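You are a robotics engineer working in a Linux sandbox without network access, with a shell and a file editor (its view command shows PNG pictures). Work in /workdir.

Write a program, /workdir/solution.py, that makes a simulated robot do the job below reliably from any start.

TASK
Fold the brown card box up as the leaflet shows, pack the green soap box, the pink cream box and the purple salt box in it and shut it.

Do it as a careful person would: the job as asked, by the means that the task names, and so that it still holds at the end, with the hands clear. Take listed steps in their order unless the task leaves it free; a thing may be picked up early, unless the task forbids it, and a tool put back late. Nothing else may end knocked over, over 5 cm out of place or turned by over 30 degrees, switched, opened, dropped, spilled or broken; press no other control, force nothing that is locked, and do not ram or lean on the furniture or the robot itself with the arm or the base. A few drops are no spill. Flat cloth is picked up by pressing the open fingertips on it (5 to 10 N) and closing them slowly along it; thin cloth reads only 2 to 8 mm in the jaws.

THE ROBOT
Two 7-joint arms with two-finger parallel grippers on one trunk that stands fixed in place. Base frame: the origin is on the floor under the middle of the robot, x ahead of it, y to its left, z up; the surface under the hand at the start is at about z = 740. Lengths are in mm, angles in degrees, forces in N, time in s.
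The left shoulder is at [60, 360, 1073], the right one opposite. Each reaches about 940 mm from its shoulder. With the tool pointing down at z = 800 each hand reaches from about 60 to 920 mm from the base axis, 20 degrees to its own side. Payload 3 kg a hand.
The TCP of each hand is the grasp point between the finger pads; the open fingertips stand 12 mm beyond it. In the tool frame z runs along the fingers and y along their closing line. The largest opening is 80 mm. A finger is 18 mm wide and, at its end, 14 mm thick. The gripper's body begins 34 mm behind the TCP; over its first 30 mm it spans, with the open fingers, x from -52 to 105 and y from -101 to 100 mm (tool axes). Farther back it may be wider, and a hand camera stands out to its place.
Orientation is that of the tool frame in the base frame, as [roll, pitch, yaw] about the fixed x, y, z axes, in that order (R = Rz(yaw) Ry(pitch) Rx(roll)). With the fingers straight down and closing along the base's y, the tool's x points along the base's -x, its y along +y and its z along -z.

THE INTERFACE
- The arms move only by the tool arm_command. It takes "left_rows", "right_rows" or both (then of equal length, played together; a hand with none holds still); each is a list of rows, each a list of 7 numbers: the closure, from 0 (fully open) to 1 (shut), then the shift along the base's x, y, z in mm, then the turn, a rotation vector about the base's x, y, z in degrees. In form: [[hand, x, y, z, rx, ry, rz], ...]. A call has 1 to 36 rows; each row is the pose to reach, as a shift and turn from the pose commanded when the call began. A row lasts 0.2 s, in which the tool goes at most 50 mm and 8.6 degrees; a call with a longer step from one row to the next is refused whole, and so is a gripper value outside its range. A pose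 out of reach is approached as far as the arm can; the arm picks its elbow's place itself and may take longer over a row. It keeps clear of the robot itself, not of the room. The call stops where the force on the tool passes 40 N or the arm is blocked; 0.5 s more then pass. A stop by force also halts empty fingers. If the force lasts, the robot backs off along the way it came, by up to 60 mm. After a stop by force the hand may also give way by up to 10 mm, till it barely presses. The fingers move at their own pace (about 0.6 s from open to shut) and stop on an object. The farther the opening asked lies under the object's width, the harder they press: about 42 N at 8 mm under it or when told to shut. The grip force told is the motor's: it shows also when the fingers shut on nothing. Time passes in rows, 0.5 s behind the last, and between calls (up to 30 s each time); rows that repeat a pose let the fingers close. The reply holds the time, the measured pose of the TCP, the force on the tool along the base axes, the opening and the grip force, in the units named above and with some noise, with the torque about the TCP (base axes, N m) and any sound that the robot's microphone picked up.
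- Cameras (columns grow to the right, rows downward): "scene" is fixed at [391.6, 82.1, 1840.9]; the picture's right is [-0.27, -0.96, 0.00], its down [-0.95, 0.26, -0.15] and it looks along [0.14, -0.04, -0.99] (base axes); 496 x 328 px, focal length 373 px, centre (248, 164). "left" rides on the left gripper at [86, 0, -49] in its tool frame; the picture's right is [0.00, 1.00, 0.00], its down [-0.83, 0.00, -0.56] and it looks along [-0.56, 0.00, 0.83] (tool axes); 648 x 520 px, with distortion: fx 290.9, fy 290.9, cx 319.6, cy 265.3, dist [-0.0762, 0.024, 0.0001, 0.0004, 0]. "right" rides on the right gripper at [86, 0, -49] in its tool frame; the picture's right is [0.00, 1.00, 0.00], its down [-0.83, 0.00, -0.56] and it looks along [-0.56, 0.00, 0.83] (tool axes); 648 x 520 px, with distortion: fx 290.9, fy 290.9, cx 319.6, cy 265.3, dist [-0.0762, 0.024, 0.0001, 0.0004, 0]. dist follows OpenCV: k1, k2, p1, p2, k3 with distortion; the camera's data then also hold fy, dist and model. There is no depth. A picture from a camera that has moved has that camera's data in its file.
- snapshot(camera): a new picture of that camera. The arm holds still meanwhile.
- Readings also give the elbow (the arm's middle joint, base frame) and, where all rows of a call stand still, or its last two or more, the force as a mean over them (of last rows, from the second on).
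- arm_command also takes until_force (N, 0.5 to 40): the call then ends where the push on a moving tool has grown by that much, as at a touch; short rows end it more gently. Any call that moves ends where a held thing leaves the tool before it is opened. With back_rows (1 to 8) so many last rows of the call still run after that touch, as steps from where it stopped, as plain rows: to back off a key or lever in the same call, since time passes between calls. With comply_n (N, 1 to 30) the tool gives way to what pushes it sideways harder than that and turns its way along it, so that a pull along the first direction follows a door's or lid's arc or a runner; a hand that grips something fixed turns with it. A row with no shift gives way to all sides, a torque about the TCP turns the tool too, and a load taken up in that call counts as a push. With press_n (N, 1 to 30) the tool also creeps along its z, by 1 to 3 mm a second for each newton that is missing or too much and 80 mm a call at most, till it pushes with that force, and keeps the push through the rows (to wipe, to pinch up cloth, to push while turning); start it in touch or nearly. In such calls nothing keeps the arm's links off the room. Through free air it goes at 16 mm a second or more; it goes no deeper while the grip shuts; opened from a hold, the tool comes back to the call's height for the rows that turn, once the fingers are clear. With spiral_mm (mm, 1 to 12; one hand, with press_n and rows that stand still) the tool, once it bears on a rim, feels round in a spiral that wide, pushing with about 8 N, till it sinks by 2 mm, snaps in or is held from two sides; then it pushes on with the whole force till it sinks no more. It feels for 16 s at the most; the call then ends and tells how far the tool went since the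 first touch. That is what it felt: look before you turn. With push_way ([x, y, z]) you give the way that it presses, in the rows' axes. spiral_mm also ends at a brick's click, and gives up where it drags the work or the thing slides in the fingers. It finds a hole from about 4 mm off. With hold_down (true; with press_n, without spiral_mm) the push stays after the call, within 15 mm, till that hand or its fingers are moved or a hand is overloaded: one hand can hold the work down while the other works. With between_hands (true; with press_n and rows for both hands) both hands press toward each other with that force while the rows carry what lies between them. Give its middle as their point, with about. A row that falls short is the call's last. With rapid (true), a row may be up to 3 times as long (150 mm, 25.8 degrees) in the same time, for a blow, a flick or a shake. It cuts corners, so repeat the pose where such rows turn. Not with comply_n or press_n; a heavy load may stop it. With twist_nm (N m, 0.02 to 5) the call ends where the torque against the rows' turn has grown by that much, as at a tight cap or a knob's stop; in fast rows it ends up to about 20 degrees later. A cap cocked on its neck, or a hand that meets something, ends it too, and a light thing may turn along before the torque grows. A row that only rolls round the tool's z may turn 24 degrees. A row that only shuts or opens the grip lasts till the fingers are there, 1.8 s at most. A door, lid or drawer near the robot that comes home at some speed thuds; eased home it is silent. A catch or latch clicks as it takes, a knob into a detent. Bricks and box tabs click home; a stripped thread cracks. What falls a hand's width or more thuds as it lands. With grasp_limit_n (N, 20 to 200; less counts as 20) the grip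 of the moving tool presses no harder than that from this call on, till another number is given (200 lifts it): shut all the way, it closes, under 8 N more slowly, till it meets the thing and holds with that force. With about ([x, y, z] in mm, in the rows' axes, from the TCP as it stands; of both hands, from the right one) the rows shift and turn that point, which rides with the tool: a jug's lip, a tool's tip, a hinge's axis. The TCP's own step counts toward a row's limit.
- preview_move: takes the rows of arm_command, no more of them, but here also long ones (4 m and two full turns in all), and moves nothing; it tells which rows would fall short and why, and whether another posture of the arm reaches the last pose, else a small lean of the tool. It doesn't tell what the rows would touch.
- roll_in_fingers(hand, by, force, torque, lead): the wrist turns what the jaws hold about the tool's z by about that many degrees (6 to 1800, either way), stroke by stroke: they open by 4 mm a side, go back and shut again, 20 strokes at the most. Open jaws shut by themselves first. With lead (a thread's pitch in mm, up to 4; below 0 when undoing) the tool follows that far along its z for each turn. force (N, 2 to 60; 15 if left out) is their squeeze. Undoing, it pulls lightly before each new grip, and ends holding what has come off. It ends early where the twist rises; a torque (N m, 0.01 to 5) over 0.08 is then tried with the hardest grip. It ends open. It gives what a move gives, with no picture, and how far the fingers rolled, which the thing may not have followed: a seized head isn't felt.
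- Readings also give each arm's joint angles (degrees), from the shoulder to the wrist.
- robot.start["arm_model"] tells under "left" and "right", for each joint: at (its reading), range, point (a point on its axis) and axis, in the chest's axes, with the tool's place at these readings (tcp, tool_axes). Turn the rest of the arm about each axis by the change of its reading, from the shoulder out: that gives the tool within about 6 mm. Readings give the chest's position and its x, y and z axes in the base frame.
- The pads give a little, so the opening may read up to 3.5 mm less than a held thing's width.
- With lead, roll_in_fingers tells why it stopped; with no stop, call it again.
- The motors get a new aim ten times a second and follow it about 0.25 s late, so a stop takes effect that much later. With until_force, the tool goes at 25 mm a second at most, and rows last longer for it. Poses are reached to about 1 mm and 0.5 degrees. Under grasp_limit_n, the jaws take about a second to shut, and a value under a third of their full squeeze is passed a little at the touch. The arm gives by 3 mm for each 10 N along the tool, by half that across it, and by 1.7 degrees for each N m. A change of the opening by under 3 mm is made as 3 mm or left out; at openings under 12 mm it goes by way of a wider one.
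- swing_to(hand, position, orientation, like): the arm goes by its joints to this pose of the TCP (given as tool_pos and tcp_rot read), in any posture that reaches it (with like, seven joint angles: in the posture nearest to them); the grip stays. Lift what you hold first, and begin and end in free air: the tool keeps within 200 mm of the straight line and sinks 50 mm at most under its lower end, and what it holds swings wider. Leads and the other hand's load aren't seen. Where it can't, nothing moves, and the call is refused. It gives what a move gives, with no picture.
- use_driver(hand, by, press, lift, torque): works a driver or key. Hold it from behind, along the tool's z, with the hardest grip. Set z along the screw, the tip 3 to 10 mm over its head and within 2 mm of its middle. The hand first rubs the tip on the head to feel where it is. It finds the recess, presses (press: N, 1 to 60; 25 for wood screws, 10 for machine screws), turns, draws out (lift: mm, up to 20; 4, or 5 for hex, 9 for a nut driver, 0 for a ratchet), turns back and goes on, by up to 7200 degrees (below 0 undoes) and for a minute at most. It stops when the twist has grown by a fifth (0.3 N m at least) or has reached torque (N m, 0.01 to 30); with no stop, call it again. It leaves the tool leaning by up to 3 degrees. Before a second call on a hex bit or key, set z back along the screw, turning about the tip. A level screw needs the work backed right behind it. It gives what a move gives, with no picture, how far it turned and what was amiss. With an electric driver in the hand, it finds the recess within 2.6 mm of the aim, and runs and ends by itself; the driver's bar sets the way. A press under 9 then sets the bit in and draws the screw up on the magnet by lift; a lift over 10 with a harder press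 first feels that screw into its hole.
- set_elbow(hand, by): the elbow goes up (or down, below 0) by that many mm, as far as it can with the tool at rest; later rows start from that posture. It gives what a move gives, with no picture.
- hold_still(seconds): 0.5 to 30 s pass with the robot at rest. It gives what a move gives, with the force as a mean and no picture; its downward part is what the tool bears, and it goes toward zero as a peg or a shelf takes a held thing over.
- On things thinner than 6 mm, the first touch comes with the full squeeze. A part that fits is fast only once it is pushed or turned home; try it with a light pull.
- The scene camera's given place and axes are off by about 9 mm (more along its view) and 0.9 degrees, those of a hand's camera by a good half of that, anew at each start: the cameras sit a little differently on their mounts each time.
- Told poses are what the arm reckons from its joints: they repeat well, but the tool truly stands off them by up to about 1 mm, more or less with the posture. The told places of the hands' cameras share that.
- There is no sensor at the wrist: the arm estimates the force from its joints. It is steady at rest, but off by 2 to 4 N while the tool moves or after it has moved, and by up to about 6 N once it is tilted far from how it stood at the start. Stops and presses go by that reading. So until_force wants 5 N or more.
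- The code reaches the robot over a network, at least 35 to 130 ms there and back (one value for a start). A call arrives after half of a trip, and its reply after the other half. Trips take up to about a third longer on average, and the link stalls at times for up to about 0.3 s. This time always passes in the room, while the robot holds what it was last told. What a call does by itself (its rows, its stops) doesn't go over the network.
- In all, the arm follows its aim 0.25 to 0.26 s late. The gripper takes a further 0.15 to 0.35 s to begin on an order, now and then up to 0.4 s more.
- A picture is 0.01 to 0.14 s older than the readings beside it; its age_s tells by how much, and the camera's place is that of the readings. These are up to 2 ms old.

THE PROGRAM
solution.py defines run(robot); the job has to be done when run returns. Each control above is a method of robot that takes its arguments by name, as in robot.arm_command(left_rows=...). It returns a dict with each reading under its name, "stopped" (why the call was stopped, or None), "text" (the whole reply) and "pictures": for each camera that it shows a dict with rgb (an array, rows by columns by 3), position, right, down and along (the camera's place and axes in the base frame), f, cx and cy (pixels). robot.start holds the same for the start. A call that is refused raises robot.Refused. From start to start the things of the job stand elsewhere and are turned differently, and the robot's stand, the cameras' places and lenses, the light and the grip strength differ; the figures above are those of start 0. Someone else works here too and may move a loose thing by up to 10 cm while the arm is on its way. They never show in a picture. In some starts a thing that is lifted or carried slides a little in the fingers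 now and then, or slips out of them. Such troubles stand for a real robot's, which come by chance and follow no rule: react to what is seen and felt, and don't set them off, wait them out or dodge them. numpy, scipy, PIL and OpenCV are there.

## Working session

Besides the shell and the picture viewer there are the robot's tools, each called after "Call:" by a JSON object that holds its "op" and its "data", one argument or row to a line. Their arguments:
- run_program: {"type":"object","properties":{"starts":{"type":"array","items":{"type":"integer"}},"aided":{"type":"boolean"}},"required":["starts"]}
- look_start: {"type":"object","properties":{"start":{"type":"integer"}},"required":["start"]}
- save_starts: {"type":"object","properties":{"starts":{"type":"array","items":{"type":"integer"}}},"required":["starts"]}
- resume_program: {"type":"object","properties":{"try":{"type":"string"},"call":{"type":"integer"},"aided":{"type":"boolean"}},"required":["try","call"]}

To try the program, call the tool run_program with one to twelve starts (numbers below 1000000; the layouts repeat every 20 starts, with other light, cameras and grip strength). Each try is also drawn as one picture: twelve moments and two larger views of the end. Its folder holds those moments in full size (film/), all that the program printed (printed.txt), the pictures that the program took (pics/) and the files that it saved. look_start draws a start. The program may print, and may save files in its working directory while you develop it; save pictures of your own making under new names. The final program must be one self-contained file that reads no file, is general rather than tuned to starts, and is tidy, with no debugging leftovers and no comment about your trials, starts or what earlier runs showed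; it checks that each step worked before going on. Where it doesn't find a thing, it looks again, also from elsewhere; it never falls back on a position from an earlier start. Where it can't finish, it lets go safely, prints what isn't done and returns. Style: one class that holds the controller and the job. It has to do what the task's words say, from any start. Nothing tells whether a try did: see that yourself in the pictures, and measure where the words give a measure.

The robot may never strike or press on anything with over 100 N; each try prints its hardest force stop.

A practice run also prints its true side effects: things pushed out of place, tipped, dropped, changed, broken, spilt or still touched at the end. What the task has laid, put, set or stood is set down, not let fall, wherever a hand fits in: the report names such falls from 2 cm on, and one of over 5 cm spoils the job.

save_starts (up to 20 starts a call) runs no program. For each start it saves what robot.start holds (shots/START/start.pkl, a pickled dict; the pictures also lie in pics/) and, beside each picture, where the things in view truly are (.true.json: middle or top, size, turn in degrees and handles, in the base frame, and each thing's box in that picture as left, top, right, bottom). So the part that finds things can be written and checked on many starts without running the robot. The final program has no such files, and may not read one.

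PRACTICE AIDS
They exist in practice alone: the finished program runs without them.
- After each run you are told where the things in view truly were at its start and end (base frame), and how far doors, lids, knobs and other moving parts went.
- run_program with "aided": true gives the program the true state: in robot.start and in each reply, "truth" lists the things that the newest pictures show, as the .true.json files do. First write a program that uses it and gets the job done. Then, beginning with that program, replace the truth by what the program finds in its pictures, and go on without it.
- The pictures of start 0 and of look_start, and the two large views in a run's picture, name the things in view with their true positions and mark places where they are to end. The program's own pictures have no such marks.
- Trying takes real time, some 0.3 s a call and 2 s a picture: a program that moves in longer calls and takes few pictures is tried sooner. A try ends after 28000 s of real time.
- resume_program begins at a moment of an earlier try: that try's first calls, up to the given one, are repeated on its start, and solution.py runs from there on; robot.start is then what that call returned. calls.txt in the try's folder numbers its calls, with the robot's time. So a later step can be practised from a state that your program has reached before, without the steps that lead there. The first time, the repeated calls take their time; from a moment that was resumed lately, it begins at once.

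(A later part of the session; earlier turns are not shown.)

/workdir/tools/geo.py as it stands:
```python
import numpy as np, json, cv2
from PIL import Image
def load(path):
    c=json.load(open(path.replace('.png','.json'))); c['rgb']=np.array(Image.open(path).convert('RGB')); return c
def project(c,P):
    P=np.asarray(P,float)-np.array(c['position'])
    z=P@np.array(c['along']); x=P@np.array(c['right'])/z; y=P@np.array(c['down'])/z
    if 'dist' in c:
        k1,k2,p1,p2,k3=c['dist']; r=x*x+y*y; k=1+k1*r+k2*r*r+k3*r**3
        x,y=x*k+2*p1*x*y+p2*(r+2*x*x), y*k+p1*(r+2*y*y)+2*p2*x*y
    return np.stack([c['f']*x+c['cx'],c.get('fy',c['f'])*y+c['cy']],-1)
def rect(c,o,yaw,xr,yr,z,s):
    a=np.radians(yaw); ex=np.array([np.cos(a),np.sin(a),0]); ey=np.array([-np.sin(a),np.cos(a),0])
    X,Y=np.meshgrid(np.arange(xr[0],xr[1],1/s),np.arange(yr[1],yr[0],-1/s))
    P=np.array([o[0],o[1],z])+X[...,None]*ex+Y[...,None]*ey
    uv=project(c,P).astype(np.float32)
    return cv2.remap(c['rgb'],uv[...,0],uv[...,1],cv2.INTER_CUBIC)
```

```bash
cd /workdir && cat dev/j2.py && cat dev/build.py
```

```text
def G(c,h='right'): return f"gap {c.o[h+'_finger_gap']} {c.o[h+'_grip_force']}N"
RP=(180,0,0)
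def seat(c):
    for g in (7,6,8,5):
        c.go('right',*[((0,-86,17),RP,1-15/80)]*2,*[((0,-86,17),RP,1-g/80)]*5,((0,-86,8),RP),((0,-86,8),RP),step=4.5); c.log('seat '+G(c),'right')
        if 'click' in c.o['text']: break
    c.go('right',*[((0,-86,8),RP,1-15/80)]*3,((0,-86,3),RP),((0,-86,3),RP),step=3); c.log('home '+G(c),'right')
    c.go('right',((0,-86,15),RP),*[((0,-86,15),RP,1)]*4); c.log('grip '+G(c),'right')
    c.snap('right'); c.snap('left'); c.frame(); c.attach('right')
def carry(c,x,y,yaw,z=0):
    h,p,a=c.att; c.frame(x,y,yaw); c.go('right',(p+[0,0,z],(a,0,0)),off=(0,0,12),step=20,turn=4)
def shift(c):
    carry(c,500,115,-20,1); c.log('moved')
    carry(c,500,115,-20,-7); c.log('pressed')
def bear(c,s):
    c.track()
    R=(90,6,0); z=36
    def P(b,z=z,r=40):
        k=16*abs(cosd(b))+10*abs(sind(b))
        return ((s*(86.5-r*sind(b)+k*cosd(b)),89+r*cosd(b)+k*sind(b),z),R)
    c.go('left',(*P(-45,100),1),P(-45),*[P(b) for b in (-20,5,30,55,80,105,130,145,158)],off=(0,0,12),step=30); c.log('in')
    c.wait(2.5)
    c.go('left',P(130),P(105),P(80),P(70,100),step=30); c.log('out')
def bearL(c): bear(c,-1)
def bearR(c): bear(c,1); c.snap('left'); c.log('ears')
def carry(c,x,y,yaw,z=0):
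    h,p,a=c.att; c.frame(x,y,yaw); c.go(h,(p+[0,0,z],(a,0,0)),off=(0,0,12),step=20,turn=4)
def tipped(c,a,z):
    h,p,hd=c.att; e=V(0,92,0)
    return c.W(e+Rot.from_euler('x',-a,degrees=True).apply(p-e)+[0,0,z],(hd,0,a))
def swap(c):
    c.track(); h,p,a=c.att
    c.go('right',(p,(a,0,0)),*[(p,(a,0,0),0.6)]*3,(p+[0,0,70],(a,0,0)),off=(0,0,12))
    c.move(right=[V(450,-280,950,230,0,0)],left=[c.W((0,60,110),(140,0,0))])
    c.go('left',((0,-88,85),RP,0.6),((0,-88,26),RP),((0,-88,20),RP),((0,-88,17),RP),*[((0,-88,17),RP,1)]*5,off=(0,0,12),step=30); c.log('grip '+G(c,'left'),'left'); c.snap('left'); c.frame(); c.attach('left')
def back(c):
    carry(c,500,100,0,1)
    for a in (30,60,90):
        c.move(left=[tipped(c,b,1) for b in range(a-25,a+1,5)],step=25,turn=5); c.log('tipped '+G(c,'left'),'left'); print(c.o['left_joint angles'])
    c.snap('scene'); c.log('held','left'); c.wait(4)
    c.move(left=[tipped(c,b,1) for b in range(85,-1,-5)],step=25,turn=5); c.snap('scene'); c.log('back','left')
def turn(c):
    carry(c,490,110,-35,0); c.log('turned')
    h,p,a=c.att; c.go(h,*[(p,(a,0,0),0.6)]*3,(p+[0,0,90],(a,0,0))); c.snap(h); c.frame()
    c.go(h,((-200,-40,200),(180,0,0))); c.snap('scene'); c.log('free')
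def pack1(c,name,X,Y,hd,z0):
    t=c.T[name]; w=min(t['size'][:2]); yaw=t['yaw']+(0 if t['size'][0]>t['size'][1] else 90)
    want=hd+c.yaw; a=yaw+180*round((min(max(want,190),300)-yaw)/180)
    q=lambda z:V(*t['centre'][:2],740+z+12,a,0,0)
    c.move(right=[(q(120),1-(w+26)/80),q(30),q(z0)],step=35)
    c.move(right=[(q(z0),1)]*6,grasp_limit_n=20); c.log('grip '+G(c),'right')
    c.move(right=[q(z0+15),q(110)],step=25); c.log('lift '+G(c),'right')
    R=(hd,0,0); c.go('right',((X,Y,110),R),((X,Y,z0+12),R),off=(0,0,12),step=30,grasp_limit_n=20); c.log('over '+G(c),'right')
    if c.o['stopped']: print(c.o['text']); return
    c.go('right',((X,Y,z0+2),R),step=4); c.log('down '+G(c),'right')
    c.go('right',*[((X,Y,z0+2),R,1-(w+5)/80)]*4,((X,Y,35),R),((X,Y,120),R),step=25,grasp_limit_n=200); c.snap('right'); c.log('off '+G(c),'right')
    t=c.T[name]; print(name,c.bR.inv().apply(t['centre']-c.bo).round(1),t['yaw']-c.yaw); c.frame()
def pack(c):
    for n,*a in (('green soap box',-33,25,270,12),('pink cream box',0,-41,180,13.5),('purple salt box',34,25,270,12)):
        for i in range(3):
            c.snap('scene'); c.snap('right')
            if np.linalg.norm(c.T[n]['centre'][:2]-c.bo[:2])<80: break
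            pack1(c,n,*a)
STEPS=[seat,shift,bearL,bearR,swap,back,turn,pack]
def cmd(c,h):
    return c.bR.inv().apply(c.q[h][:3]+rot(c.q[h][3:]).apply(c.off[h])-c.bo), tuple(c.q[h][3:]-[c.yaw,0,0])
def settle(c,h,o,p,R,bias):
    c.go(h,((*p,20),R),((*p,4),R))
    c.go(h,((*p,-3),R),step=1.5,until_force=5); c.log('table',h)
    w={h:[c.q[h]+V(0,0,0.4,0,0,0)]}
    if c.o['stopped']:
        c.sync(o); f=c.force(o)[2]; d=(24-f)/2.6
        w[o]=[c.q[o]+V(*c.bR.apply(V(0,0,-d)+bias),0,0,0)]
    c.move(**w,step=4); c.log('up')
    return cmd(c,h)[0][2]
def place(c):
    c.wait(); c.sync('left'); c.sync('right'); R=RP
    c.go('right',((0,-88,110),R,0.6),((0,-88,30),R),((0,-88,23),R),((0,-88,19),R),*[((0,-88,19),R,1)]*5,off=(0,0,12),step=30); c.log('grip '+G(c),'right'); c.snap('right'); c.frame(); c.attach('right')
    c.move(left=[V(450,380,950,90,0,0)])
    carry(c,545,-130,0,0)
    h,p,a=c.att; c.go(h,*[(p,(a,0,0),0.6)]*3,(p+[0,0,110],(a,0,0))); c.snap(h); c.snap('scene'); c.frame(); c.log('placed')
def holdlid(c):
    R=(270,4,0)
    c.go('right',((0,150,130),R,0.05),((0,154,50),R),((0,160,22),R),((0,163,8),R),step=25)
    c.go('right',((0,163,-2),R),step=2,until_force=8); c.log('touch')
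    c.rel('right',(0,0,-6),step=3); c.snap('right'); c.snap('left'); c.log('press'); c.frame(); c.attach('right')
def wing(c,s,pre=7):
    c.track()
    R=(90,21,-s*1.5); off=(0,-s*14,11.5); Y=288; x=81.7; w=51.3
    c.go('left',((s*140,Y,85),R,1),off=off)
    z=settle(c,'left','right',(s*136,Y),R,V(s,0,0)); r=w-pre; c.track()
    arc=lambda t:((s*(x+r*cosd(t)),Y,z+w*sind(t)-0.1*t),R)
    c.go('left',((s*133,Y,z),R),((s*(x+r),Y,z-1.0),R),arc(0.1),*[arc(t) for t in (3,8,15,25,35,45,55)],step=10); c.log('lift'); c.track()
    R2=(90,21,0)
    def arc(t):
        if t<=90: return ((s*(x+(w-4.5)*cosd(t)+1.5*sind(t)),Y,w*sind(t)-11),R2)
        return ((s*(x+(w-10)*cosd(t)+1.5*sind(t)),Y,1.5+(w-10)*sind(t)-1.5*cosd(t)),R2)
    c.go('left',((s*138,Y,34),R),((s*138,Y,4),R2)); c.log('off')
    c.go('left',((s*128,Y,5),R2),*[arc(t) for t in (24,32,40,50,62,75,90,105,120,135,150,165)],step=20); c.log('over')
    c.wait(4); c.log('held')
    c.go('left',*[arc(t) for t in (150,135,120,105,90)],((s*100,Y,45),R2),((s*100,Y,85),R2)); c.snap('left'); c.log('back')
def wingL(c): wing(c,-1)
def wingR(c): wing(c,1)
def flap(c,pre=7):
    c.track()
    R=(180,0,-1.5); off=(0,-14,12); x=323; w=48
    c.go('left',((0,380,100),(135,0,0),1),((0,376,60),R),off=off)
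    z=settle(c,'left','right',(0,374),R,V(0,1,0)); r=w-pre; c.track()
    arc=lambda t:((0,x+r*cosd(t),z+w*sind(t)-0.1*t),R)
    c.go('left',((0,371,z),R),((0,x+r,z-1.0),R),arc(0.1),*[arc(t) for t in (3,8,15,25,35,45,55)],step=10); c.log('lift'); c.track()
    R2=(180,0,0)
    def arc(t):
        if t<=90: return ((0,x+(w-4.5)*cosd(t)+1.5*sind(t),w*sind(t)-11),R2)
        return ((0,x+(w-10)*cosd(t)+1.5*sind(t),1.5+(w-10)*sind(t)-1.5*cosd(t)),R2)
    c.go('left',((0,376,34),R),((0,376,4),R2)); c.log('off')
    c.go('left',((0,366,5),R2),*[arc(t) for t in (25,32,40,50,62,75,90,105)],step=20); c.log('over')
    c.wait(2); c.log('held')
    c.go('left',*[arc(t) for t in (90,70,50)],((0,375,30),R2),((0,375,85),R2)); c.snap('left'); c.log('back')
    c.rel('right',(0,-5,30),step=8); c.rel('right',(0,-30,100)); c.snap('right'); c.snap('scene'); c.log('free')
STEPS+=[place,holdlid,wingL,wingR,flap]

def lidpt(bw,ld,u,w=0):
    f=bw+ld
    return V(91.5+58.2*cosd(bw)+u*cosd(f)-w*sind(f),1.5+58.2*sind(bw)+u*sind(f)+w*cosd(f))
def flappt(bw,ld,fl,r):
    f=bw+ld+fl
    return lidpt(bw,ld,173.3)+r*V(cosd(f),sind(f))+1.5*V(sind(f),-cosd(f))
def onflap(c,bw,ld,fl,rho):
    f=bw+ld+fl
    if f<90: P,y=flappt(bw,ld,fl,48)-[0,8],40
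    elif f<180-rho: P,y=flappt(bw,ld,fl,40),40
    else: P,y=flappt(bw,ld,fl,26),54
    return (c.W((0,*P),(180,0,rho),(0,y,12)),0)
def swing(c):
    c.frame()
    c.move(left=[V(430,430,950,120,0,0)])
    c.go('right',((0,250,130),(220,0,0),0),((0,364,100),RP),((0,364,33),RP),off=(0,40,12))
    for S in (((0,0,56,0),(0,0,66,0),(3,10,66,0)),((12,18,64,0),(25,28,62,0)),((38,38,61,0),(50,47,60,0)),((62,55,60,-10),(74,62,60,-20)),((84,67,62,-25),)):
        c.move(right=[onflap(c,*s) for s in S],step=12); c.snap('right'); c.log(f'swing {S[-1]}','right')
def cup(c,rho,Y=93.5,z=45): return (c.W((0,Y,z),(180,0,rho),(0,40,12)),0)
def tuckflap(c):
    c.snap('scene'); c.frame(); c.off['left']=(0,40,12)
    c.move(left=[cup(c,20,230,130),cup(c,44,130,60),cup(c,44,110,45)],step=30)
    c.move(left=[cup(c,42)],step=6); c.snap('left'); c.log('backed')
    for S,rho in ((((88,68,80,-25),),38),(((90,68,92,-25),(90,68,104,-25)),34),(((90,73,103,-25),(90,78,100,-25)),22)):
        c.move(right=[onflap(c,*s) for s in S],left=[cup(c,rho)],step=6,turn=4); c.snap('right'); c.log(f'tuck {S[-1]}')
    c.rel('right',(0,-25,8),step=6); c.snap('right'); c.log('off')
def press(c):
    c.rel('right',(0,-60,30))
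    for rho,z in ((17,45),(12,45),(12,42),(12,39)):
        c.move(left=[cup(c,rho,z=z)],turn=2,step=3); c.snap('right'); c.log(f'pressed {rho} {z}')
    c.wait(5); c.move(left=[cup(c,12,100,50),cup(c,12,130,130)],step=8); c.snap('right'); c.snap('left'); c.log('up')
    c.wait(10); c.snap('left'); c.snap('right'); c.snap('scene'); c.log('free')
STEPS+=[swing,tuckflap,press]
"build.py job.py [run mark [step]] : solution.py from lib + job, resuming at a run's mark"
import sys,glob,pickle
res='None'
if len(sys.argv)>2:
    run=sorted(glob.glob(f'/workdir/runs/{sys.argv[2]}*'))[-1]
    st=pickle.load(open(glob.glob(run+'/**/marks.pkl',recursive=True)[0],'rb'))[sys.argv[3]]
    res=repr((sys.argv[-1],pickle.dumps(st).hex())); print('resume',run.split('/')[-1],st['n'])
open('/workdir/solution.py','w').write(open('/workdir/dev/lib.py').read()+open(sys.argv[1]).read()+f'\nRESUME={res}\n')
```

```bash
cd /workdir && cat src/a_head.py && cat src/c_vision.py && cat tools/vt.py
```

```text
"""Fold a card mailer box from its flat blank, pack three cartons in it and shut it.

Box frame: the origin is on the table under the middle of the base, Y points to the lid, X to the
side that is farther from the robot, z up. A hand's attitude is (heading, tilt, roll): heading is
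the direction of its camera side, tilt leans the wrist to that side and roll along the closing
line. Lengths are in mm, angles in degrees, forces in N.
"""
from types import SimpleNamespace

import cv2
import numpy as np
from scipy.optimize import least_squares
from scipy.spatial import ConvexHull
from scipy.spatial.transform import Rotation

LEFT, RIGHT = "left", "right"
NEAR, FAR = -1, 1
CARD = 3.0


def vec(*values):
    return np.array(values, float)


def sin(angle):
    return np.sin(np.radians(angle))


def cos(angle):
    return np.cos(np.radians(angle))


def spin(angle):
    return Rotation.from_euler("z", angle, degrees=True)


def attitude(angles):
    return Rotation.from_euler("xyz", (angles[2] + 180, angles[1], angles[0]), degrees=True)


def both_halves(half):
    return half + [(-x, y) for x, y in reversed(half)]


# The blank, parents first. Each panel: parent, a point on its crease, the axis it folds about, outline.
PANELS = {
    "base": (None, (0, 0), (1, 0), both_halves([(86.5, -91.5), (86.5, 91.5)])),
    "front": ("base", (0, -91.5), (-1, 0), both_halves([(86.5, -149.5), (86.5, -91.5)])),
    "top": ("front", (0, -149.5), (-1, 0), both_halves([(84, -156.3), (85, -149.5)])),
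    "inner": ("top", (0, -156.3), (-1, 0),
              both_halves([(29, -213.5), (31, -216.5), (65, -216.5), (67, -213.5), (81.5, -213.5), (84, -156.3)])),
    "back": ("base", (0, 91.5), (1, 0), both_halves([(86.5, 91.5), (86.5, 149.7)])),
    "lid": ("back", (0, 149.7), (1, 0), both_halves([(83, 149.7), (83, 323)])),
    "flap": ("lid", (0, 323), (1, 0), both_halves([(77.3, 323), (66.5, 371.7)])),
}
SIDE = [(86.5, -88), (145, -88), (145, 88), (86.5, 88)]
FRONT_EAR = [(88, -88), (143.3, -88), (143.3, -128), (133.5, -149), (88, -149)]
BACK_EAR = [(88, 88), (143.3, 88), (143.3, 127), (133.5, 147.6), (88, 147.6)]
WING = [(81.7, 154), (98, 161.3), (112, 174.7), (122, 189), (132.5, 212), (132.5, 297), (81.7, 316)]
for s in (NEAR, FAR):
    PANELS["side", s] = "base", (s * 86.5, 0), (0, -s), [(s * x, y) for x, y in SIDE]
    PANELS["front ear", s] = ("side", s), (0, -88), (-1, 0), [(s * x, y) for x, y in FRONT_EAR]
    PANELS["back ear", s] = ("side", s), (0, 88), (1, 0), [(s * x, y) for x, y in BACK_EAR]
    PANELS["wing", s] = "lid", (s * 81.7, 0), (0, -s), [(s * x, y) for x, y in WING]

# Pixel classes, told apart by their colour against the table's.
OTHER, TABLE, BROWN, GREEN, PINK, PURPLE = range(6)

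# Top-down maps of the table: corner, cells along x and y, cell size.
MAP_CORNER, MAP_SHAPE, CELL = vec(150, -620), (230, 360), 4.0

    # ------------------------------------------------------------------ pictures

    def view_of(self, camera, picture):
        """Class every pixel by its colour against the table's, which cancels the camera's cast."""
        light = np.log(cv2.GaussianBlur(picture["rgb"].astype(np.float32), (0, 0), 0.8) + 4)
        red, green, blue = np.moveaxis(light, 2, 0)
        warm, tint = red - blue, green - (red + blue) / 2
        if camera not in self.cast:
            bluest = (warm < np.percentile(warm, 8) + 0.1) & (green > 3.7)
            self.cast[camera] = np.median(warm[bluest]), np.median(tint[bluest])
        warm, tint = warm - self.cast[camera][0], tint - self.cast[camera][1]
        classes = np.select(
            [(warm < 0.15) & (np.abs(tint) < 0.08), (warm > 0.56) & (np.abs(tint - 0.04) < 0.1),
             (tint > 0.085) & (warm > 0.15) & (warm < 0.55), (tint < -0.09) & (warm > 0.42),
             (tint < -0.09) & (warm < 0.33)], [TABLE, BROWN, GREEN, PINK, PURPLE], OTHER).astype(np.uint8)
        return SimpleNamespace(
            camera=camera, warm=warm, classes=classes, position=vec(*picture["position"]),
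            axes=np.array([picture[axis] for axis in ("right", "down", "along")], float),
            focal=vec(picture["f"], picture.get("fy", picture["f"])), centre=vec(picture["cx"], picture["cy"]),
            distortion=picture.get("dist", (0, 0, 0, 0, 0)))

    def look(self, camera):
        return self.view_of(camera, self.robot.snapshot(camera=camera)["pictures"][camera])

    def eye(self, view):
        """The camera's position and axes, corrected for how it sits on its mount."""
        mount = self.mounts[view.camera]
        turn = Rotation.from_rotvec(mount[3:], degrees=True).as_matrix()
        return view.position + mount[:3] @ view.axes, turn @ view.axes

    def project(self, view, points):
        """Pixels of base-frame points; what is out of the lens's range goes far outside the picture."""
        position, axes = self.eye(view)
        local = (points - position) @ axes.T
        depth = np.maximum(local[..., 2], np.hypot(local[..., 0], local[..., 1]) / 2.5 + 1e-6)
        x, y = local[..., 0] / depth, local[..., 1] / depth
        k1, k2, p1, p2, k3 = view.distortion
        r2 = x * x + y * y
        radial = 1 + r2 * (k1 + r2 * (k2 + r2 * k3))
        bent = (x * radial + 2 * p1 * x * y + p2 * (r2 + 2 * x * x), y * radial + 2 * p2 * x * y + p1 * (r2 + 2 * y * y))
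        return np.stack(bent, -1) * view.focal + view.centre

    @staticmethod
    def sample(image, pixels, smooth=False):
        pixels = pixels.astype(np.float32)
        return cv2.remap(image, pixels[..., 0], pixels[..., 1], cv2.INTER_LINEAR if smooth else cv2.INTER_NEAREST)

    def from_above(self, view):
        """The view's classes on the top-down map."""
        cells = MAP_CORNER + CELL * np.moveaxis(np.indices(MAP_SHAPE), 0, -1)
        return self.sample(view.classes, self.project(view, np.dstack([cells, np.full(MAP_SHAPE, self.table)])))

    @staticmethod
    def match(evidence, shapes_at, yaws, around=None):
        """Best (x, y, yaw) and score of a pattern on a map; shapes_at(yaw) lists weighted polygons."""
        half, best = 110, (-np.inf, None)
        padded = cv2.copyMakeBorder(evidence.astype(np.float32), half, half, half, half, cv2.BORDER_CONSTANT)
        cells = MAP_CORNER + CELL * np.moveaxis(np.indices(MAP_SHAPE), 0, -1)
        barred = False if around is None else np.linalg.norm(cells - around[:2], axis=2) > 160
        for yaw in yaws:
            pattern = np.zeros((2 * half + 1,) * 2, np.float32)
            for polygon, weight in shapes_at(yaw):
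                corners = np.round(polygon[:, 1::-1] / CELL + half).astype(np.int32)
                cv2.fillPoly(pattern, [corners], max(weight, 0) or weight)
            score = np.where(barred, -np.inf, cv2.matchTemplate(padded, pattern, cv2.TM_CCORR) / np.abs(pattern).sum())
            cell = np.unravel_index(score.argmax(), MAP_SHAPE)
            if score[cell] > best[0]:
                best = score[cell], vec(*cells[cell], yaw)
        return best[1], best[0]

    # ------------------------------------------------------------------ the box in pictures

    def world(self, points):
        return spin(self.box[2]).apply(points) + (*self.box[:2], self.table)

    def local(self, points):
        return spin(-self.box[2]).apply(points - vec(*self.box[:2], self.table))

    def placements(self):
        """For each panel, the turn and shift that take it from the flat blank to its place in the box frame."""
        placed = {None: (np.eye(3), np.zeros(3))}
        for name, (parent, point, axis, _) in PANELS.items():
            turn = Rotation.from_rotvec(vec(*axis, 0) * self.folds[name], degrees=True).as_matrix()
            point, (outer_turn, outer_shift) = vec(*point, CARD / 2), placed[parent]
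            placed[name] = outer_turn @ turn, outer_turn @ (point - turn @ point) + outer_shift
        return placed

    def rim(self):
        """Points along all panel edges in the box frame, with each one's edge direction and panel normal."""
        placed, parts = self.placements(), []
        for name, (points, directions) in self.rim_points.items():
            turn, shift = placed[name]
            parts.append((points @ turn.T + shift, directions @ turn.T, np.tile(turn[:, 2], (len(points), 1))))
        return [np.concatenate(part) for part in zip(*parts)]

    @staticmethod
    def along_outline(outline):
        corners = np.c_[outline, np.full(len(outline), CARD / 2)]
        points, directions = [], []
        for start, end in zip(corners, np.roll(corners, -1, 0)):
            length = np.linalg.norm(end - start)
            for way in np.linspace(3, length - 3, int(length / 6)) if length > 12 else ():
                points.append(start + (end - start) * way / length)
                directions.append((end - start) / length)
        return np.array(points), np.array(directions)

    def silhouette(self, view):
        """Mask of the pixels that the box covers, as it is believed to stand."""
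        mask, placed = np.zeros(view.classes.shape, np.uint8), self.placements()
        for name, (_, _, _, outline) in PANELS.items():
            turn, shift = placed[name]
            corners = np.array(outline)
            dense = np.linspace(corners, np.roll(corners, -1, 0), 8, endpoint=False).transpose(1, 0, 2).reshape(-1, 2)
            for face in (0, CARD):
                pixels = self.project(view, self.world(np.c_[dense, np.full(len(dense), face)] @ turn.T + shift))
                cv2.fillPoly(mask, [np.round(pixels * 8).astype(np.int32)], 1, shift=3)
        return mask

    def edges(self, view, span):
        """Pair rim points on the silhouette with the card-to-table edge found within span pixels."""
        points, directions, normals = self.rim()
        pixels = self.project(view, self.world(points))
        tangent = self.project(view, self.world(points + directions)) - pixels
        length = np.linalg.norm(tangent, axis=1, keepdims=True)
        across = tangent[:, ::-1] * (1, -1) / np.maximum(length, 1e-6)
        lift = self.project(view, self.world(points + normals * CARD / 2)) - pixels
        index = np.tile(np.arange(len(points)), 2)
        outward = np.concatenate([across, -across])
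        face = np.sign((lift[index] * outward).sum(1, keepdims=True))
        start = pixels[index] + face * lift[index]
        covered = self.sample(self.silhouette(view), start[:, None] + outward[:, None] * vec(2, 4, 7)[:, None])
        steps = np.arange(-span - 4, span + 4.1, 0.5)
        lines = start[:, None] + outward[:, None] * steps[:, None]
        warm, classes = self.sample(view.warm, lines, smooth=True), self.sample(view.classes, lines)
        inner, outer = warm[:, 1:-15], warm[:, 15:-1]
        level = (inner + outer) / 2
        crossing = ((classes[:, 1:-15] == BROWN) & (classes[:, 15:-1] == TABLE)
                    & (warm[:, 8:-8] >= level) & (warm[:, 9:-7] < level))
        nearest = np.where(crossing, np.abs(steps[8:-8]), np.inf).argmin(1)
        row = np.arange(len(index))
        before, after = warm[row, nearest + 8], warm[row, nearest + 9]
        offset = steps[nearest + 8] + 0.5 * (before - level[row, nearest]) / np.maximum(before - after, 1e-6)
        keep = crossing.any(1) & ~covered.any(1) & (length[index, 0] > 0.15)
        return index[keep], face[keep] * CARD / 2, (start + outward * offset[:, None])[keep], outward[keep]

    def fit(self, views, creases=(), calibrate=False, spans=(14, 7, 3)):
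        """Lay the box's outline on its edges in the views; gives the number of edge points that agree.

        The box's pose and the named creases are free; with calibrate also the cameras' mounts and the table's height.
        """
        cameras = sorted({view.camera for view in views}) if calibrate else []
        guess = vec(*self.box, self.table, *[self.folds[name] for name in creases],
                    *[value for camera in cameras for value in self.mounts[camera]])
        prior = np.r_[guess[:4 + len(creases)], np.zeros(6 * len(cameras))]
        spread = vec(20, 20, 8, self.table_doubt if calibrate else 0.01, *[15] * len(creases),
                     *[4, 4, 4, 0.5, 0.5, 0.5] * len(cameras))

        def adopt(values):
            self.box, self.table = values[:3].copy(), values[3]
            self.folds.update(zip(creases, values[4:]))
            self.mounts.update(zip(cameras, values[4 + len(creases):].reshape(-1, 6).copy()))

        def misses(values):
            adopt(values)
            points, _, normals = self.rim()
            return np.concatenate([
                ((self.project(view, self.world(points[index] + face * normals[index])) - found) * outward).sum(1)
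                for view, (index, face, found, outward) in zip(views, pairs)])

        def residuals(values):
            miss = misses(values) / (span / 4)
            return np.r_[np.sign(miss) * np.sqrt(np.log1p(miss ** 2)), (values - prior) / spread]

        for span in spans:
            pairs = [self.edges(view, span) for view in views]
            if sum(len(pair[0]) for pair in pairs) < 15:
                return 0
            guess = least_squares(residuals, guess, x_scale=np.minimum(spread, 1), max_nfev=15).x
            agreeing = int((np.abs(misses(guess)) < 1.2).sum())
        return agreeing

    def search(self, views, yaws, around=None):
        """Find the box roughly, without a good guess, by matching its shadow on the table from the first view."""
        maps = np.array([self.from_above(view) for view in views])
        evidence = np.sign((maps == BROWN).sum(0) - (maps == TABLE).sum(0))
        placed, eye = self.placements(), self.eye(views[0])[0] - (*self.box[:2], self.table)
        panels = [np.c_[outline, np.full(len(outline), CARD)] @ placed[name][0].T + placed[name][1]
                  for name, (_, _, _, outline) in PANELS.items()]

        def shapes_at(yaw):
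            turned = [spin(yaw).apply(panel) for panel in panels]
            shadows = [eye + (p - eye) * eye[2] / np.maximum(eye[2] - p[:, 2:], 0.3 * eye[2]) for p in turned]
            margins = [(p + 25 * vec(cos(a), sin(a), 0), -1) for p in shadows for a in range(0, 360, 45)]
            return margins + [(p, 1) for p in shadows]

        self.box, score = self.match(evidence, shapes_at, yaws, around)
        return score
"offline vision harness"
import sys,glob,time,re,json; sys.path.insert(0,'/workdir/tools')
from geo import load
import numpy as np, cv2
from PIL import Image
src=open('/workdir/src/a_head.py').read()+'''
class B:
    def __init__(self):
        self.cast={}; self.mounts={c:np.zeros(6) for c in (LEFT,RIGHT,'scene')}; self.table=740.; self.table_doubt=8; self.box=vec(520,120,0)
        self.folds=dict.fromkeys(PANELS,0.); self.rim_points={n:self.along_outline(p[3]) for n,p in PANELS.items()}
'''+open('/workdir/src/c_vision.py').read()
exec(src)
def views(b,run,pat='*'):
    run=glob.glob(f'/workdir/runs/{run}')[0]; out=[]
    for f in sorted(glob.glob(f'{run}/pics/{pat}.png')):
        n=f.split('/')[-1][:-4]
        if n.startswith('000') or 'scene' in n: continue
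        p=load(f); v=b.view_of(n.split('_')[1],p); v.rgb=p['rgb']; v.name=n; out.append(v)
    return out
def overlay(b,v,span=3):
    im=v.rgb.copy(); m=b.silhouette(v); cs,_=cv2.findContours(m,cv2.RETR_LIST,cv2.CHAIN_APPROX_NONE); cv2.drawContours(im,cs,-1,(255,0,0),1)
    for p in b.edges(v,span)[2]: cv2.circle(im,tuple(np.round(p).astype(int)),1,(0,255,0),-1)
    return im[::-1,::-1]
def sheet(ims,cols=3,sc=1):
    ims=list(ims)+[np.zeros_like(ims[0])]*(-len(ims)%cols)
    o=np.vstack([np.hstack(ims[i:i+cols]) for i in range(0,len(ims),cols)]); Image.fromarray(cv2.resize(o,None,fx=sc,fy=sc,interpolation=cv2.INTER_AREA)).save('/workdir/view/a.png')
```

```bash
cd /workdir && cat tools/layouts.py && python tools/layouts.py; cat tools/geo.py tools/ik.py tools/clear.py tools/t1.py tools/arms.py; ls runs; nproc; free -g
```

```text
import json, numpy as np, cv2
from PIL import Image
OUT=np.array([(-145,-147),(-88,-147),(-85,-156),(-83,-216),(83,-216),(85,-156),(88,-147),(145,-147),(145,147),(82,150),(133,212),(133,300),(82,320),(67,371),(-67,371),(-82,320),(-133,300),(-133,212),(-82,150),(-145,147)],float)
def things(s):
    T={}
    for c in ['scene','left','right']:
        for t in json.load(open(f'/workdir/shots/{s}/pics/000_{c}.true.json'))['things']: T[t['name']]=t
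    return T
def pose(P,c,yaw):
    a=np.radians(yaw); return P@np.array([[np.cos(a),np.sin(a)],[-np.sin(a),np.cos(a)]])+c[:2]
def rectp(t): return pose(np.array([(-1,-1),(1,-1),(1,1),(-1,1)])*np.array(t['size'][:2])/2,np.array(t['centre']),t['yaw'])
if __name__=='__main__':
    ims=[]
    for s in range(20):
        T=things(s); k=0.32
        im=np.full((270,390,3),255,np.uint8)
        px=lambda P:np.stack([(700-P[:,1])*k,(1080-P[:,0])*k],1).round().astype(np.int32)
        for x in range(300,1100,100): cv2.polylines(im,[px(np.array([(x,700),(x,-520)]))],0,(225,225,225))
        for y in range(-500,700,100): cv2.polylines(im,[px(np.array([(200,y),(1100,y)]))],0,(225,225,225) if y else (150,150,150))
        b=T['brown card box']; cv2.fillPoly(im,[px(pose(OUT,np.array(b['centre']),b['yaw']))],(190,150,100))
        cv2.polylines(im,[px(pose(OUT,np.array((520,60)),0))],1,(0,0,255))
        for n,col in (('green soap box',(0,180,0)),('pink cream box',(255,120,160)),('purple salt box',(130,0,200)),('leaflet',(90,90,90))):
            if n in T: cv2.fillPoly(im,[px(rectp(T[n]))],col)
        cv2.putText(im,str(s),(5,20),0,0.6,(0,0,0),2); ims.append(im)
        print(s,b['centre'][:2],b['yaw'],[ (n,T[n]['centre'][:2]) for n in T if 'brown' not in n])
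    Image.fromarray(np.vstack([np.hstack(ims[i:i+4]) for i in range(0,20,4)])).save('/workdir/view/a.png')
0 [687.0, 136.0] 35.0 [('green soap box', [445.0, -235.0]), ('pink cream box', [558.0, -128.0]), ('purple salt box', [445.0, -75.0])]
1 [621.0, 94.0] 5.0 [('green soap box', [593.0, -253.0]), ('pink cream box', [478.0, -146.0]), ('purple salt box', [718.0, -181.0])]
2 [515.0, 122.0] 6.0 [('green soap box', [447.0, -246.0]), ('pink cream box', [549.0, -190.0]), ('purple salt box', [701.0, -127.0])]
3 [651.0, 56.0] 19.0 [('green soap box', [451.0, -79.0]), ('pink cream box', [504.0, -362.0]), ('purple salt box', [690.0, -346.0]), ('leaflet', [942.0, 76.0])]
4 [514.0, 197.0] -2.0 [('green soap box', [382.0, -138.0]), ('pink cream box', [592.0, -130.0]), ('purple salt box', [754.0, -129.0]), ('leaflet', [844.0, 370.0])]
5 [593.0, -9.0] -20.0 [('green soap box', [531.0, -321.0]), ('pink cream box', [676.0, -299.0]), ('purple salt box', [436.0, -312.0])]
6 [516.0, 198.0] 16.0 [('green soap box', [432.0, -163.0]), ('pink cream box', [581.0, -196.0]), ('purple salt box', [582.0, -52.0])]
7 [609.0, 165.0] -9.0 [('green soap box', [518.0, -100.0]), ('pink cream box', [660.0, -251.0]), ('purple salt box', [695.0, -88.0])]
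8 [519.0, 142.0] 1.0 [('green soap box', [564.0, -214.0]), ('pink cream box', [545.0, -302.0]), ('purple salt box', [765.0, -258.0])]
9 [466.0, 206.0] -44.0 [('green soap box', [428.0, -193.0]), ('pink cream box', [571.0, -166.0]), ('purple salt box', [581.0, -32.0])]
10 [575.0, 57.0] -34.0 [('green soap box', [417.0, -193.0]), ('pink cream box', [735.0, -133.0]), ('purple salt box', [644.0, -254.0])]
11 [508.0, 233.0] 6.0 [('green soap box', [409.0, -63.0]), ('pink cream box', [529.0, -86.0]), ('purple salt box', [649.0, -87.0])]
12 [501.0, 162.0] -10.0 [('green soap box', [637.0, -131.0]), ('pink cream box', [499.0, -242.0]), ('purple salt box', [432.0, -142.0])]
13 [590.0, 206.0] -12.0 [('green soap box', [599.0, -218.0]), ('pink cream box', [712.0, -271.0]), ('purple salt box', [811.0, -100.0])]
14 [500.0, 87.0] -3.0 [('green soap box', [698.0, -212.0]), ('pink cream box', [575.0, -285.0]), ('purple salt box', [501.0, -199.0]), ('leaflet', [814.0, 191.0])]
15 [584.0, 67.0] 1.0 [('green soap box', [480.0, -239.0]), ('pink cream box', [620.0, -201.0]), ('purple salt box', [636.0, -338.0]), ('leaflet', [875.0, 302.0])]
16 [443.0, 124.0] 14.0 [('pink cream box', [629.0, -128.0]), ('purple salt box', [580.0, -277.0]), ('leaflet', [799.0, 112.0])]
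17 [439.0, 46.0] 21.0 [('green soap box', [494.0, -261.0]), ('pink cream box', [412.0, -391.0]), ('purple salt box', [605.0, -242.0])]
18 [457.0, 196.0] -26.0 [('green soap box', [531.0, -220.0]), ('pink cream box', [386.0, -238.0]), ('purple salt box', [345.0, -100.0]), ('leaflet', [824.0, 151.0])]
19 [452.0, 136.0] -2.0 [('green soap box', [511.0, -344.0]), ('pink cream box', [416.0, -308.0]), ('purple salt box', [530.0, -171.0]), ('leaflet', [791.0, 249.0])]
import numpy as np, json, cv2
from PIL import Image
def load(path):
    c=json.load(open(path.replace('.png','.json'))); c['rgb']=np.array(Image.open(path).convert('RGB')); return c
def project(c,P):
    P=np.asarray(P,float)-np.array(c['position'])
    z=P@np.array(c['along']); x=P@np.array(c['right'])/z; y=P@np.array(c['down'])/z
    if 'dist' in c:
        k1,k2,p1,p2,k3=c['dist']; r=x*x+y*y; k=1+k1*r+k2*r*r+k3*r**3
        x,y=x*k+2*p1*x*y+p2*(r+2*x*x), y*k+p1*(r+2*y*y)+2*p2*x*y
    return np.stack([c['f']*x+c['cx'],c.get('fy',c['f'])*y+c['cy']],-1)
def rect(c,o,yaw,xr,yr,z,s):
    a=np.radians(yaw); ex=np.array([np.cos(a),np.sin(a),0]); ey=np.array([-np.sin(a),np.cos(a),0])
    X,Y=np.meshgrid(np.arange(xr[0],xr[1],1/s),np.arange(yr[1],yr[0],-1/s))
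    P=np.array([o[0],o[1],z])+X[...,None]*ex+Y[...,None]*ey
    uv=project(c,P).astype(np.float32)
    return cv2.remap(c['rgb'],uv[...,0],uv[...,1],cv2.INTER_CUBIC)
"elbow-up analytic IK (arm plane vertical); returns J4, J5, J6, J7 in the robot's conventions and points"
import numpy as np
from scipy.spatial.transform import Rotation as Rot
def rot(a): return Rot.from_euler('xyz',[a[2]+180,a[1],a[0]],degrees=True)
SH={'left':np.array([60,360,1073.]),'right':np.array([60,-360,1073.])}
U=lambda v:v/np.linalg.norm(v)
def ik(h,q):
    S=SH[h]; M=rot(q[3:]).as_matrix(); z=M[:,2]; P=np.array(q[:3])-206.8*z
    r=P-S; r[2]=0; r=U(r-z*(r@z)); a,b=326.6,392.8
    for i in range(40):
        W=P-88*r; d=np.linalg.norm(W-S); dd=min(d,a+b-0.01); e=U(W-S); up=U(np.array([0,0,1.])-e*e[2])
        ca=(a*a+dd*dd-b*b)/(2*a*dd); E=S+a*(ca*e+np.sqrt(max(0,1-ca*ca))*up); n=np.cross(up,e)
        f=Rot.from_rotvec(n*np.radians(12.1)).apply(U(W-E))
        r2=f-z*(f@z); r2=U(r2)*(1 if r2@r>0 else -1); r=U(r+0.4*r2)
    j4=206.8-np.degrees(np.arccos(np.clip((a*a+b*b-dd*dd)/(2*a*b),-1,1)))
    j6=np.degrees(np.arctan2(f@r,f@z)); n6=np.cross(r,z); j5=np.degrees(np.arctan2(np.cross(n,n6)@f,n@n6))
    j7=np.degrees(np.arctan2(r@M[:,1],-r@M[:,0]))
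    return dict(d=d,j4=j4,j5=j5,j6=j6,j7=j7,E=E,W=W,P=P)
if __name__=='__main__':
    for h,q in (('left',(518.5,341.3,864.2,181.6,-8.5,0.3)),('right',(529.5,55.5,769.2,182,0.2,-0.7)),('left',(590,272.1,1007.5,180,0,0)),('left',(412,244,763,90,12,-20)),('left',(343,246,768,90,12,-20))):
        print({k:np.round(v).tolist() for k,v in ik(h,np.array(q,float)).items()})
"offline clearance model: hands as point clouds / boxes, card as panels"
import numpy as np, cv2
from scipy.spatial import cKDTree
from scipy.spatial.transform import Rotation as Rot
def rot(a): return Rot.from_euler('xyz',[a[2]+180,a[1],a[0]],degrees=True)
def boxpts(x,y,z,d=3.0,x2=None,y2=None):
    P=[]
    n=lambda r:np.linspace(r[0],r[1],max(2,int(abs(r[1]-r[0])/d)+1))
    zs=n(z)
    for i,zz in enumerate(zs):
        t=i/(len(zs)-1); xr=np.array(x)*(1-t)+np.array(x2 or x)*t; yr=np.array(y)*(1-t)+np.array(y2 or y)*t
        X,Y=np.meshgrid(n(xr),n(yr)); m=np.ones(X.shape,bool)
        if 0<i<len(zs)-1: m[1:-1,1:-1]=False
        P.append(np.stack([X[m],Y[m],np.full(m.sum(),zz)],1))
    return np.vstack(P)
def hand(gap):
    g=gap/2; D={}
    for n,s in (('+',1),('-',-1)):
        D['tip'+n]=boxpts((-9,9),(s*g,s*(g+14)),(12,-5),2)
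        D['fin'+n]=boxpts((-9,9),(s*(g+2),s*(g+14)),(-5,-34),3,(-10.5,10.5),(s*(g+2),s*(g+26)))
    D['palm']=np.vstack([boxpts((-14,14),(-101,101),(-34,-60),3,(-31,31)),boxpts((-31,31),(-101,101),(-60,-100),4)])
    D['block']=boxpts((-52,-30),(-16,16),(-48,-92),4)
    D['cam']=np.vstack([boxpts((70,105),(-21,21),(-48,-92),4),boxpts((25,90),(-13,13),(-88,-102),4)])
    D['wrist']=boxpts((-45,45),(-45,45),(-100,-260),6)
    return D
def place(p,a,gap,off=(0,0,12)):
    R=rot(a); t=np.array(p,float)-R.apply(off)
    return {k:R.apply(v)+t for k,v in hand(gap).items()}
def mirror(P): return [(-x,y) for x,y in P[::-1]]
RS=[(86.5,-88),(145,-88),(145,88),(86.5,88)]
RBE=[(88,88),(144,88),(144,127),(134,147),(88,147)]
RFE=[(x,-y) for x,y in RBE[::-1]]
RW=[(81.7,156),(105,168),(122,186),(133,212),(133,300),(81.7,318)]
PAN={'base':(None,None,None,[(-86.5,-91.5),(86.5,-91.5),(86.5,91.5),(-86.5,91.5)]),
'RS':('base',(86.5,0),(0,-1),RS),'LS':('base',(-86.5,0),(0,1),mirror(RS)),
'RBE':('RS',(0,88),(1,0),RBE),'LBE':('LS',(0,88),(1,0),mirror(RBE)),
'RFE':('RS',(0,-88),(-1,0),RFE),'LFE':('LS',(0,-88),(-1,0),mirror(RFE)),
'FW':('base',(0,-91.5),(-1,0),[(-86.5,-149.5),(86.5,-149.5),(86.5,-91.5),(-86.5,-91.5)]),
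'WT':('FW',(0,-149.5),(-1,0),[(-85,-156.3),(85,-156.3),(85,-149.5),(-85,-149.5)]),
'IW':('WT',(0,-156.3),(-1,0),[(-83,-213.5),(83,-213.5),(85,-156.3),(-85,-156.3)]),
'BW':('base',(0,91.5),(1,0),[(-86.5,91.5),(86.5,91.5),(86.5,149.7),(-86.5,149.7)]),
'LID':('BW',(0,149.7),(1,0),[(-82,149.7),(82,149.7),(82,323),(-82,323)]),
'RW':('LID',(81.7,0),(0,-1),RW),'LW':('LID',(-81.7,0),(0,1),mirror(RW)),
'FL':('LID',(0,323),(1,0),[(-77,323),(77,323),(67,371),(-67,371)])}
def tf(n,A):
    par,p,ax,_=PAN[n]
    if par is None: return np.eye(3),np.zeros(3)
    R0,t0=tf(par,A); R=Rot.from_rotvec(np.array([*ax,0])*A.get(n,0),degrees=True).as_matrix(); p=np.array([*p,1.5])
    return R0@R,R0@(p-R@p)+t0
def card(A):
    D={}
    for n,(_,_,_,poly) in PAN.items():
        P=np.array(poly,np.float32); lo,hi=P.min(0),P.max(0)
        G=[(x,y) for x in np.linspace(lo[0],hi[0],int((hi-lo)[0]/3)+2) for y in np.linspace(lo[1],hi[1],int((hi-lo)[1]/3)+2) if cv2.pointPolygonTest(P,(float(x),float(y)),True)>-0.01]
        R,t=tf(n,A); D[n]=np.c_[G,np.full(len(G),1.5)]@R.T+t
    return D
def dist(A,B,sub=0,lim=25,skip=()):
    out=[]
    for a,P in A.items():
        T=cKDTree(P)
        for b,Q in B.items():
            d=T.query(Q,distance_upper_bound=lim+5)[0].min()-sub
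            if d<lim and a not in skip: out.append((round(d),a,b))
    return ' '.join(f'{a}/{b}={d}' for d,a,b in sorted(out)[:5])
def check(tag,L,R,A):
    C=card(A); s=f'{tag}: '
    for n,h in (('L',L),('R',R)):
        if h: s+=f'| {n}: '+dist(h,C,1.5,10)+' zmin '+str(round(min(v[:,2].min() for k,v in h.items() if k[:3] not in('tip','fin'))))+' '
    if L and R: s+='| LR: '+dist(L,R,0,45)
    print(s)
def draw(items,name='/workdir/view/a.png'):
    ims=[]
    for L,R,A in items:
        row=[]
        for ax in ((1,0),(1,2),(0,2)):
            im=np.full((330,480,3),255,np.uint8)
            for D,col in ((card(A),(60,110,170)),(L,(200,120,0)),(R,(0,0,220))):
                for P in (D or {}).values():
                    u=(240+(P[:,ax[0]]-(40 if ax[0]==1 else 0))*0.7).astype(int); v=((165 if ax[1]==0 else 300)-P[:,ax[1]]*0.7).astype(int); m=(u>=0)&(u<480)&(v>=0)&(v<330); im[v[m],u[m]]=col
            row.append(im)
        ims.append(np.hstack(row))
    cv2.imwrite(name,np.vstack(ims))
from vt import *
np.set_printoptions(precision=1,suppress=True,linewidth=200)
R={}
for run in sorted(glob.glob('/workdir/runs/04[56]*')):
    name=run.split('/')[-1]; b=B(); V=views(b,name); t=time.time()
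    fr=np.array([[float(x) for x in m] for m in re.findall(r'frame (\S+) (\S+) (\S+)',open(run+'/printed.txt').read())])
    sc=b.search(V[:2],range(-180,180,4)); c=b.box.copy(); t1=time.time()-t
    b.table_doubt=0.01; n=b.fit(V[:5],calibrate=True,spans=(16,8,4,3)); e=b.box-fr[0]; tb=b.table
    out=f'{name:12s} n {n} err {e[:2]} {e[2]:.2f} z {tb:.1f} L {b.mounts["left"]} R {b.mounts["right"]} t {t1:.1f} {time.time()-t:.1f}'
    for v in V[:5]:
        i,f,found,o=b.edges(v,3); P,_,N=b.rim(); r=((b.project(v,b.world(P[i]+f*N[i]))-found)*o).sum(1)
        D=b.rim()[1][i]; A=np.cross(D,[0,0,1]); k=((b.project(v,b.world(P[i]+A))-b.project(v,b.world(P[i])))*o).sum(1)
        for j,rr,kk,a in zip(i,r,k,A): R.setdefault(j,[]).append(-rr/kk*a[:2])
    k=b.box.copy()
    for v in V[:4]: b.fit([v]); out+=f' {b.box-k}'
    n=b.fit(V[4:5]); e=b.box-fr[0]; out+=f' | L1 {n} {e[:2]} {e[2]:.2f}'
    if len(fr)>1 and len(V)>6:
        b.box=fr[-1]+[3,-3,1]; n=b.fit(V[-1:]); e=b.box-fr[-1]; out+=f' | R1 {n} {e[:2]} {e[2]:.2f}'
    print(out)
P=b.rim()[0]
for j in sorted(R):
    if len(R[j])>8 and np.abs(np.median(R[j],0)).max()>0.5: print(P[j,:2],np.median(R[j],0),end=' ; ')
"sphere model of both arms from the analytic IK"
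from ik import *
def W(b,p,a,off=(0,0,12)):
    a=np.array(a,float)+[b[2],0,0]; R=Rot.from_euler('z',b[2],degrees=True)
    return np.r_[np.array([b[0],b[1],740])+R.apply(p)-rot(a).apply(off),a]
def balls(h,q):
    k=ik(h,q); M=rot(q[3:]).as_matrix(); z=M[:,2]; P,Wr,E=k['P'],k['W'],k['E']
    r=U(P-Wr); n=np.cross(r,z); n*=np.sign(n[1]*(-1 if h=='left' else 1)+1e-9) if abs(n[1])>0.2 else np.sign(-n[0]); f=U(Wr-E)
    L=lambda a,b,rad,m=5:[(*(a+(b-a)*t),rad) for t in np.linspace(0,1,m)]
    T=q[:3]; y=M[:,1]; x=M[:,0]
    B=L(T-68*z-72*y,T-68*z+72*y,33,7)+L(T-130*z,P-45*z,46,6)+L(Wr,Wr+50*n,50,3)+L(Wr+88*n,Wr+65*n-170*f,46,6)+L(Wr-190*f,E,62,5)+[(*(T-70*z+87*x),30),(*(T-70*z-32*x),24)]
    return np.array(B),k
def gap(qL,qR):
    A,a=balls('left',qL); B,b=balls('right',qR)
    D=np.linalg.norm(A[:,None,:3]-B[None,:,:3],axis=2)-A[:,3:]-B[None,:,3]
    return D.min(),a,b
def show(tag,qL,qR):
    d,a,b=gap(qL,qR); return f"{tag} d={d:.0f} L{a['j4']:.0f}/{a['j6']:.0f} R{b['j4']:.0f}/{b['j6']:.0f}"
002_start1
003_start4
004_start4
005_start4
006_start4
007_start4
008_start15
009_start15
010_start15
011_start15
012_start15
013_start15
014_start15
015_start15
016_start15
017_start8
018_start8
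019_start8
020_start8
021_start8
022_start8
023_start8
024_start8
025_start8
026_start8
027_start8
028_start8
029_start8
030_start8
031_start8
032_start8
033_start8
034_start8
035_start8
036_start8
037_start8
038_start8
039_start8
040_start8
041_start8
042_start8
043_start8
044_start8
045_start0
045_start11
045_start19
045_start9
046_start10
046_start17
046_start18
046_start20
046_start29
046_start3
046_start5
046_start6
2
               total        used        free      shared  buff/cache   available
Mem:               3           0           3           0           0           3
Swap:              0           0           0
```

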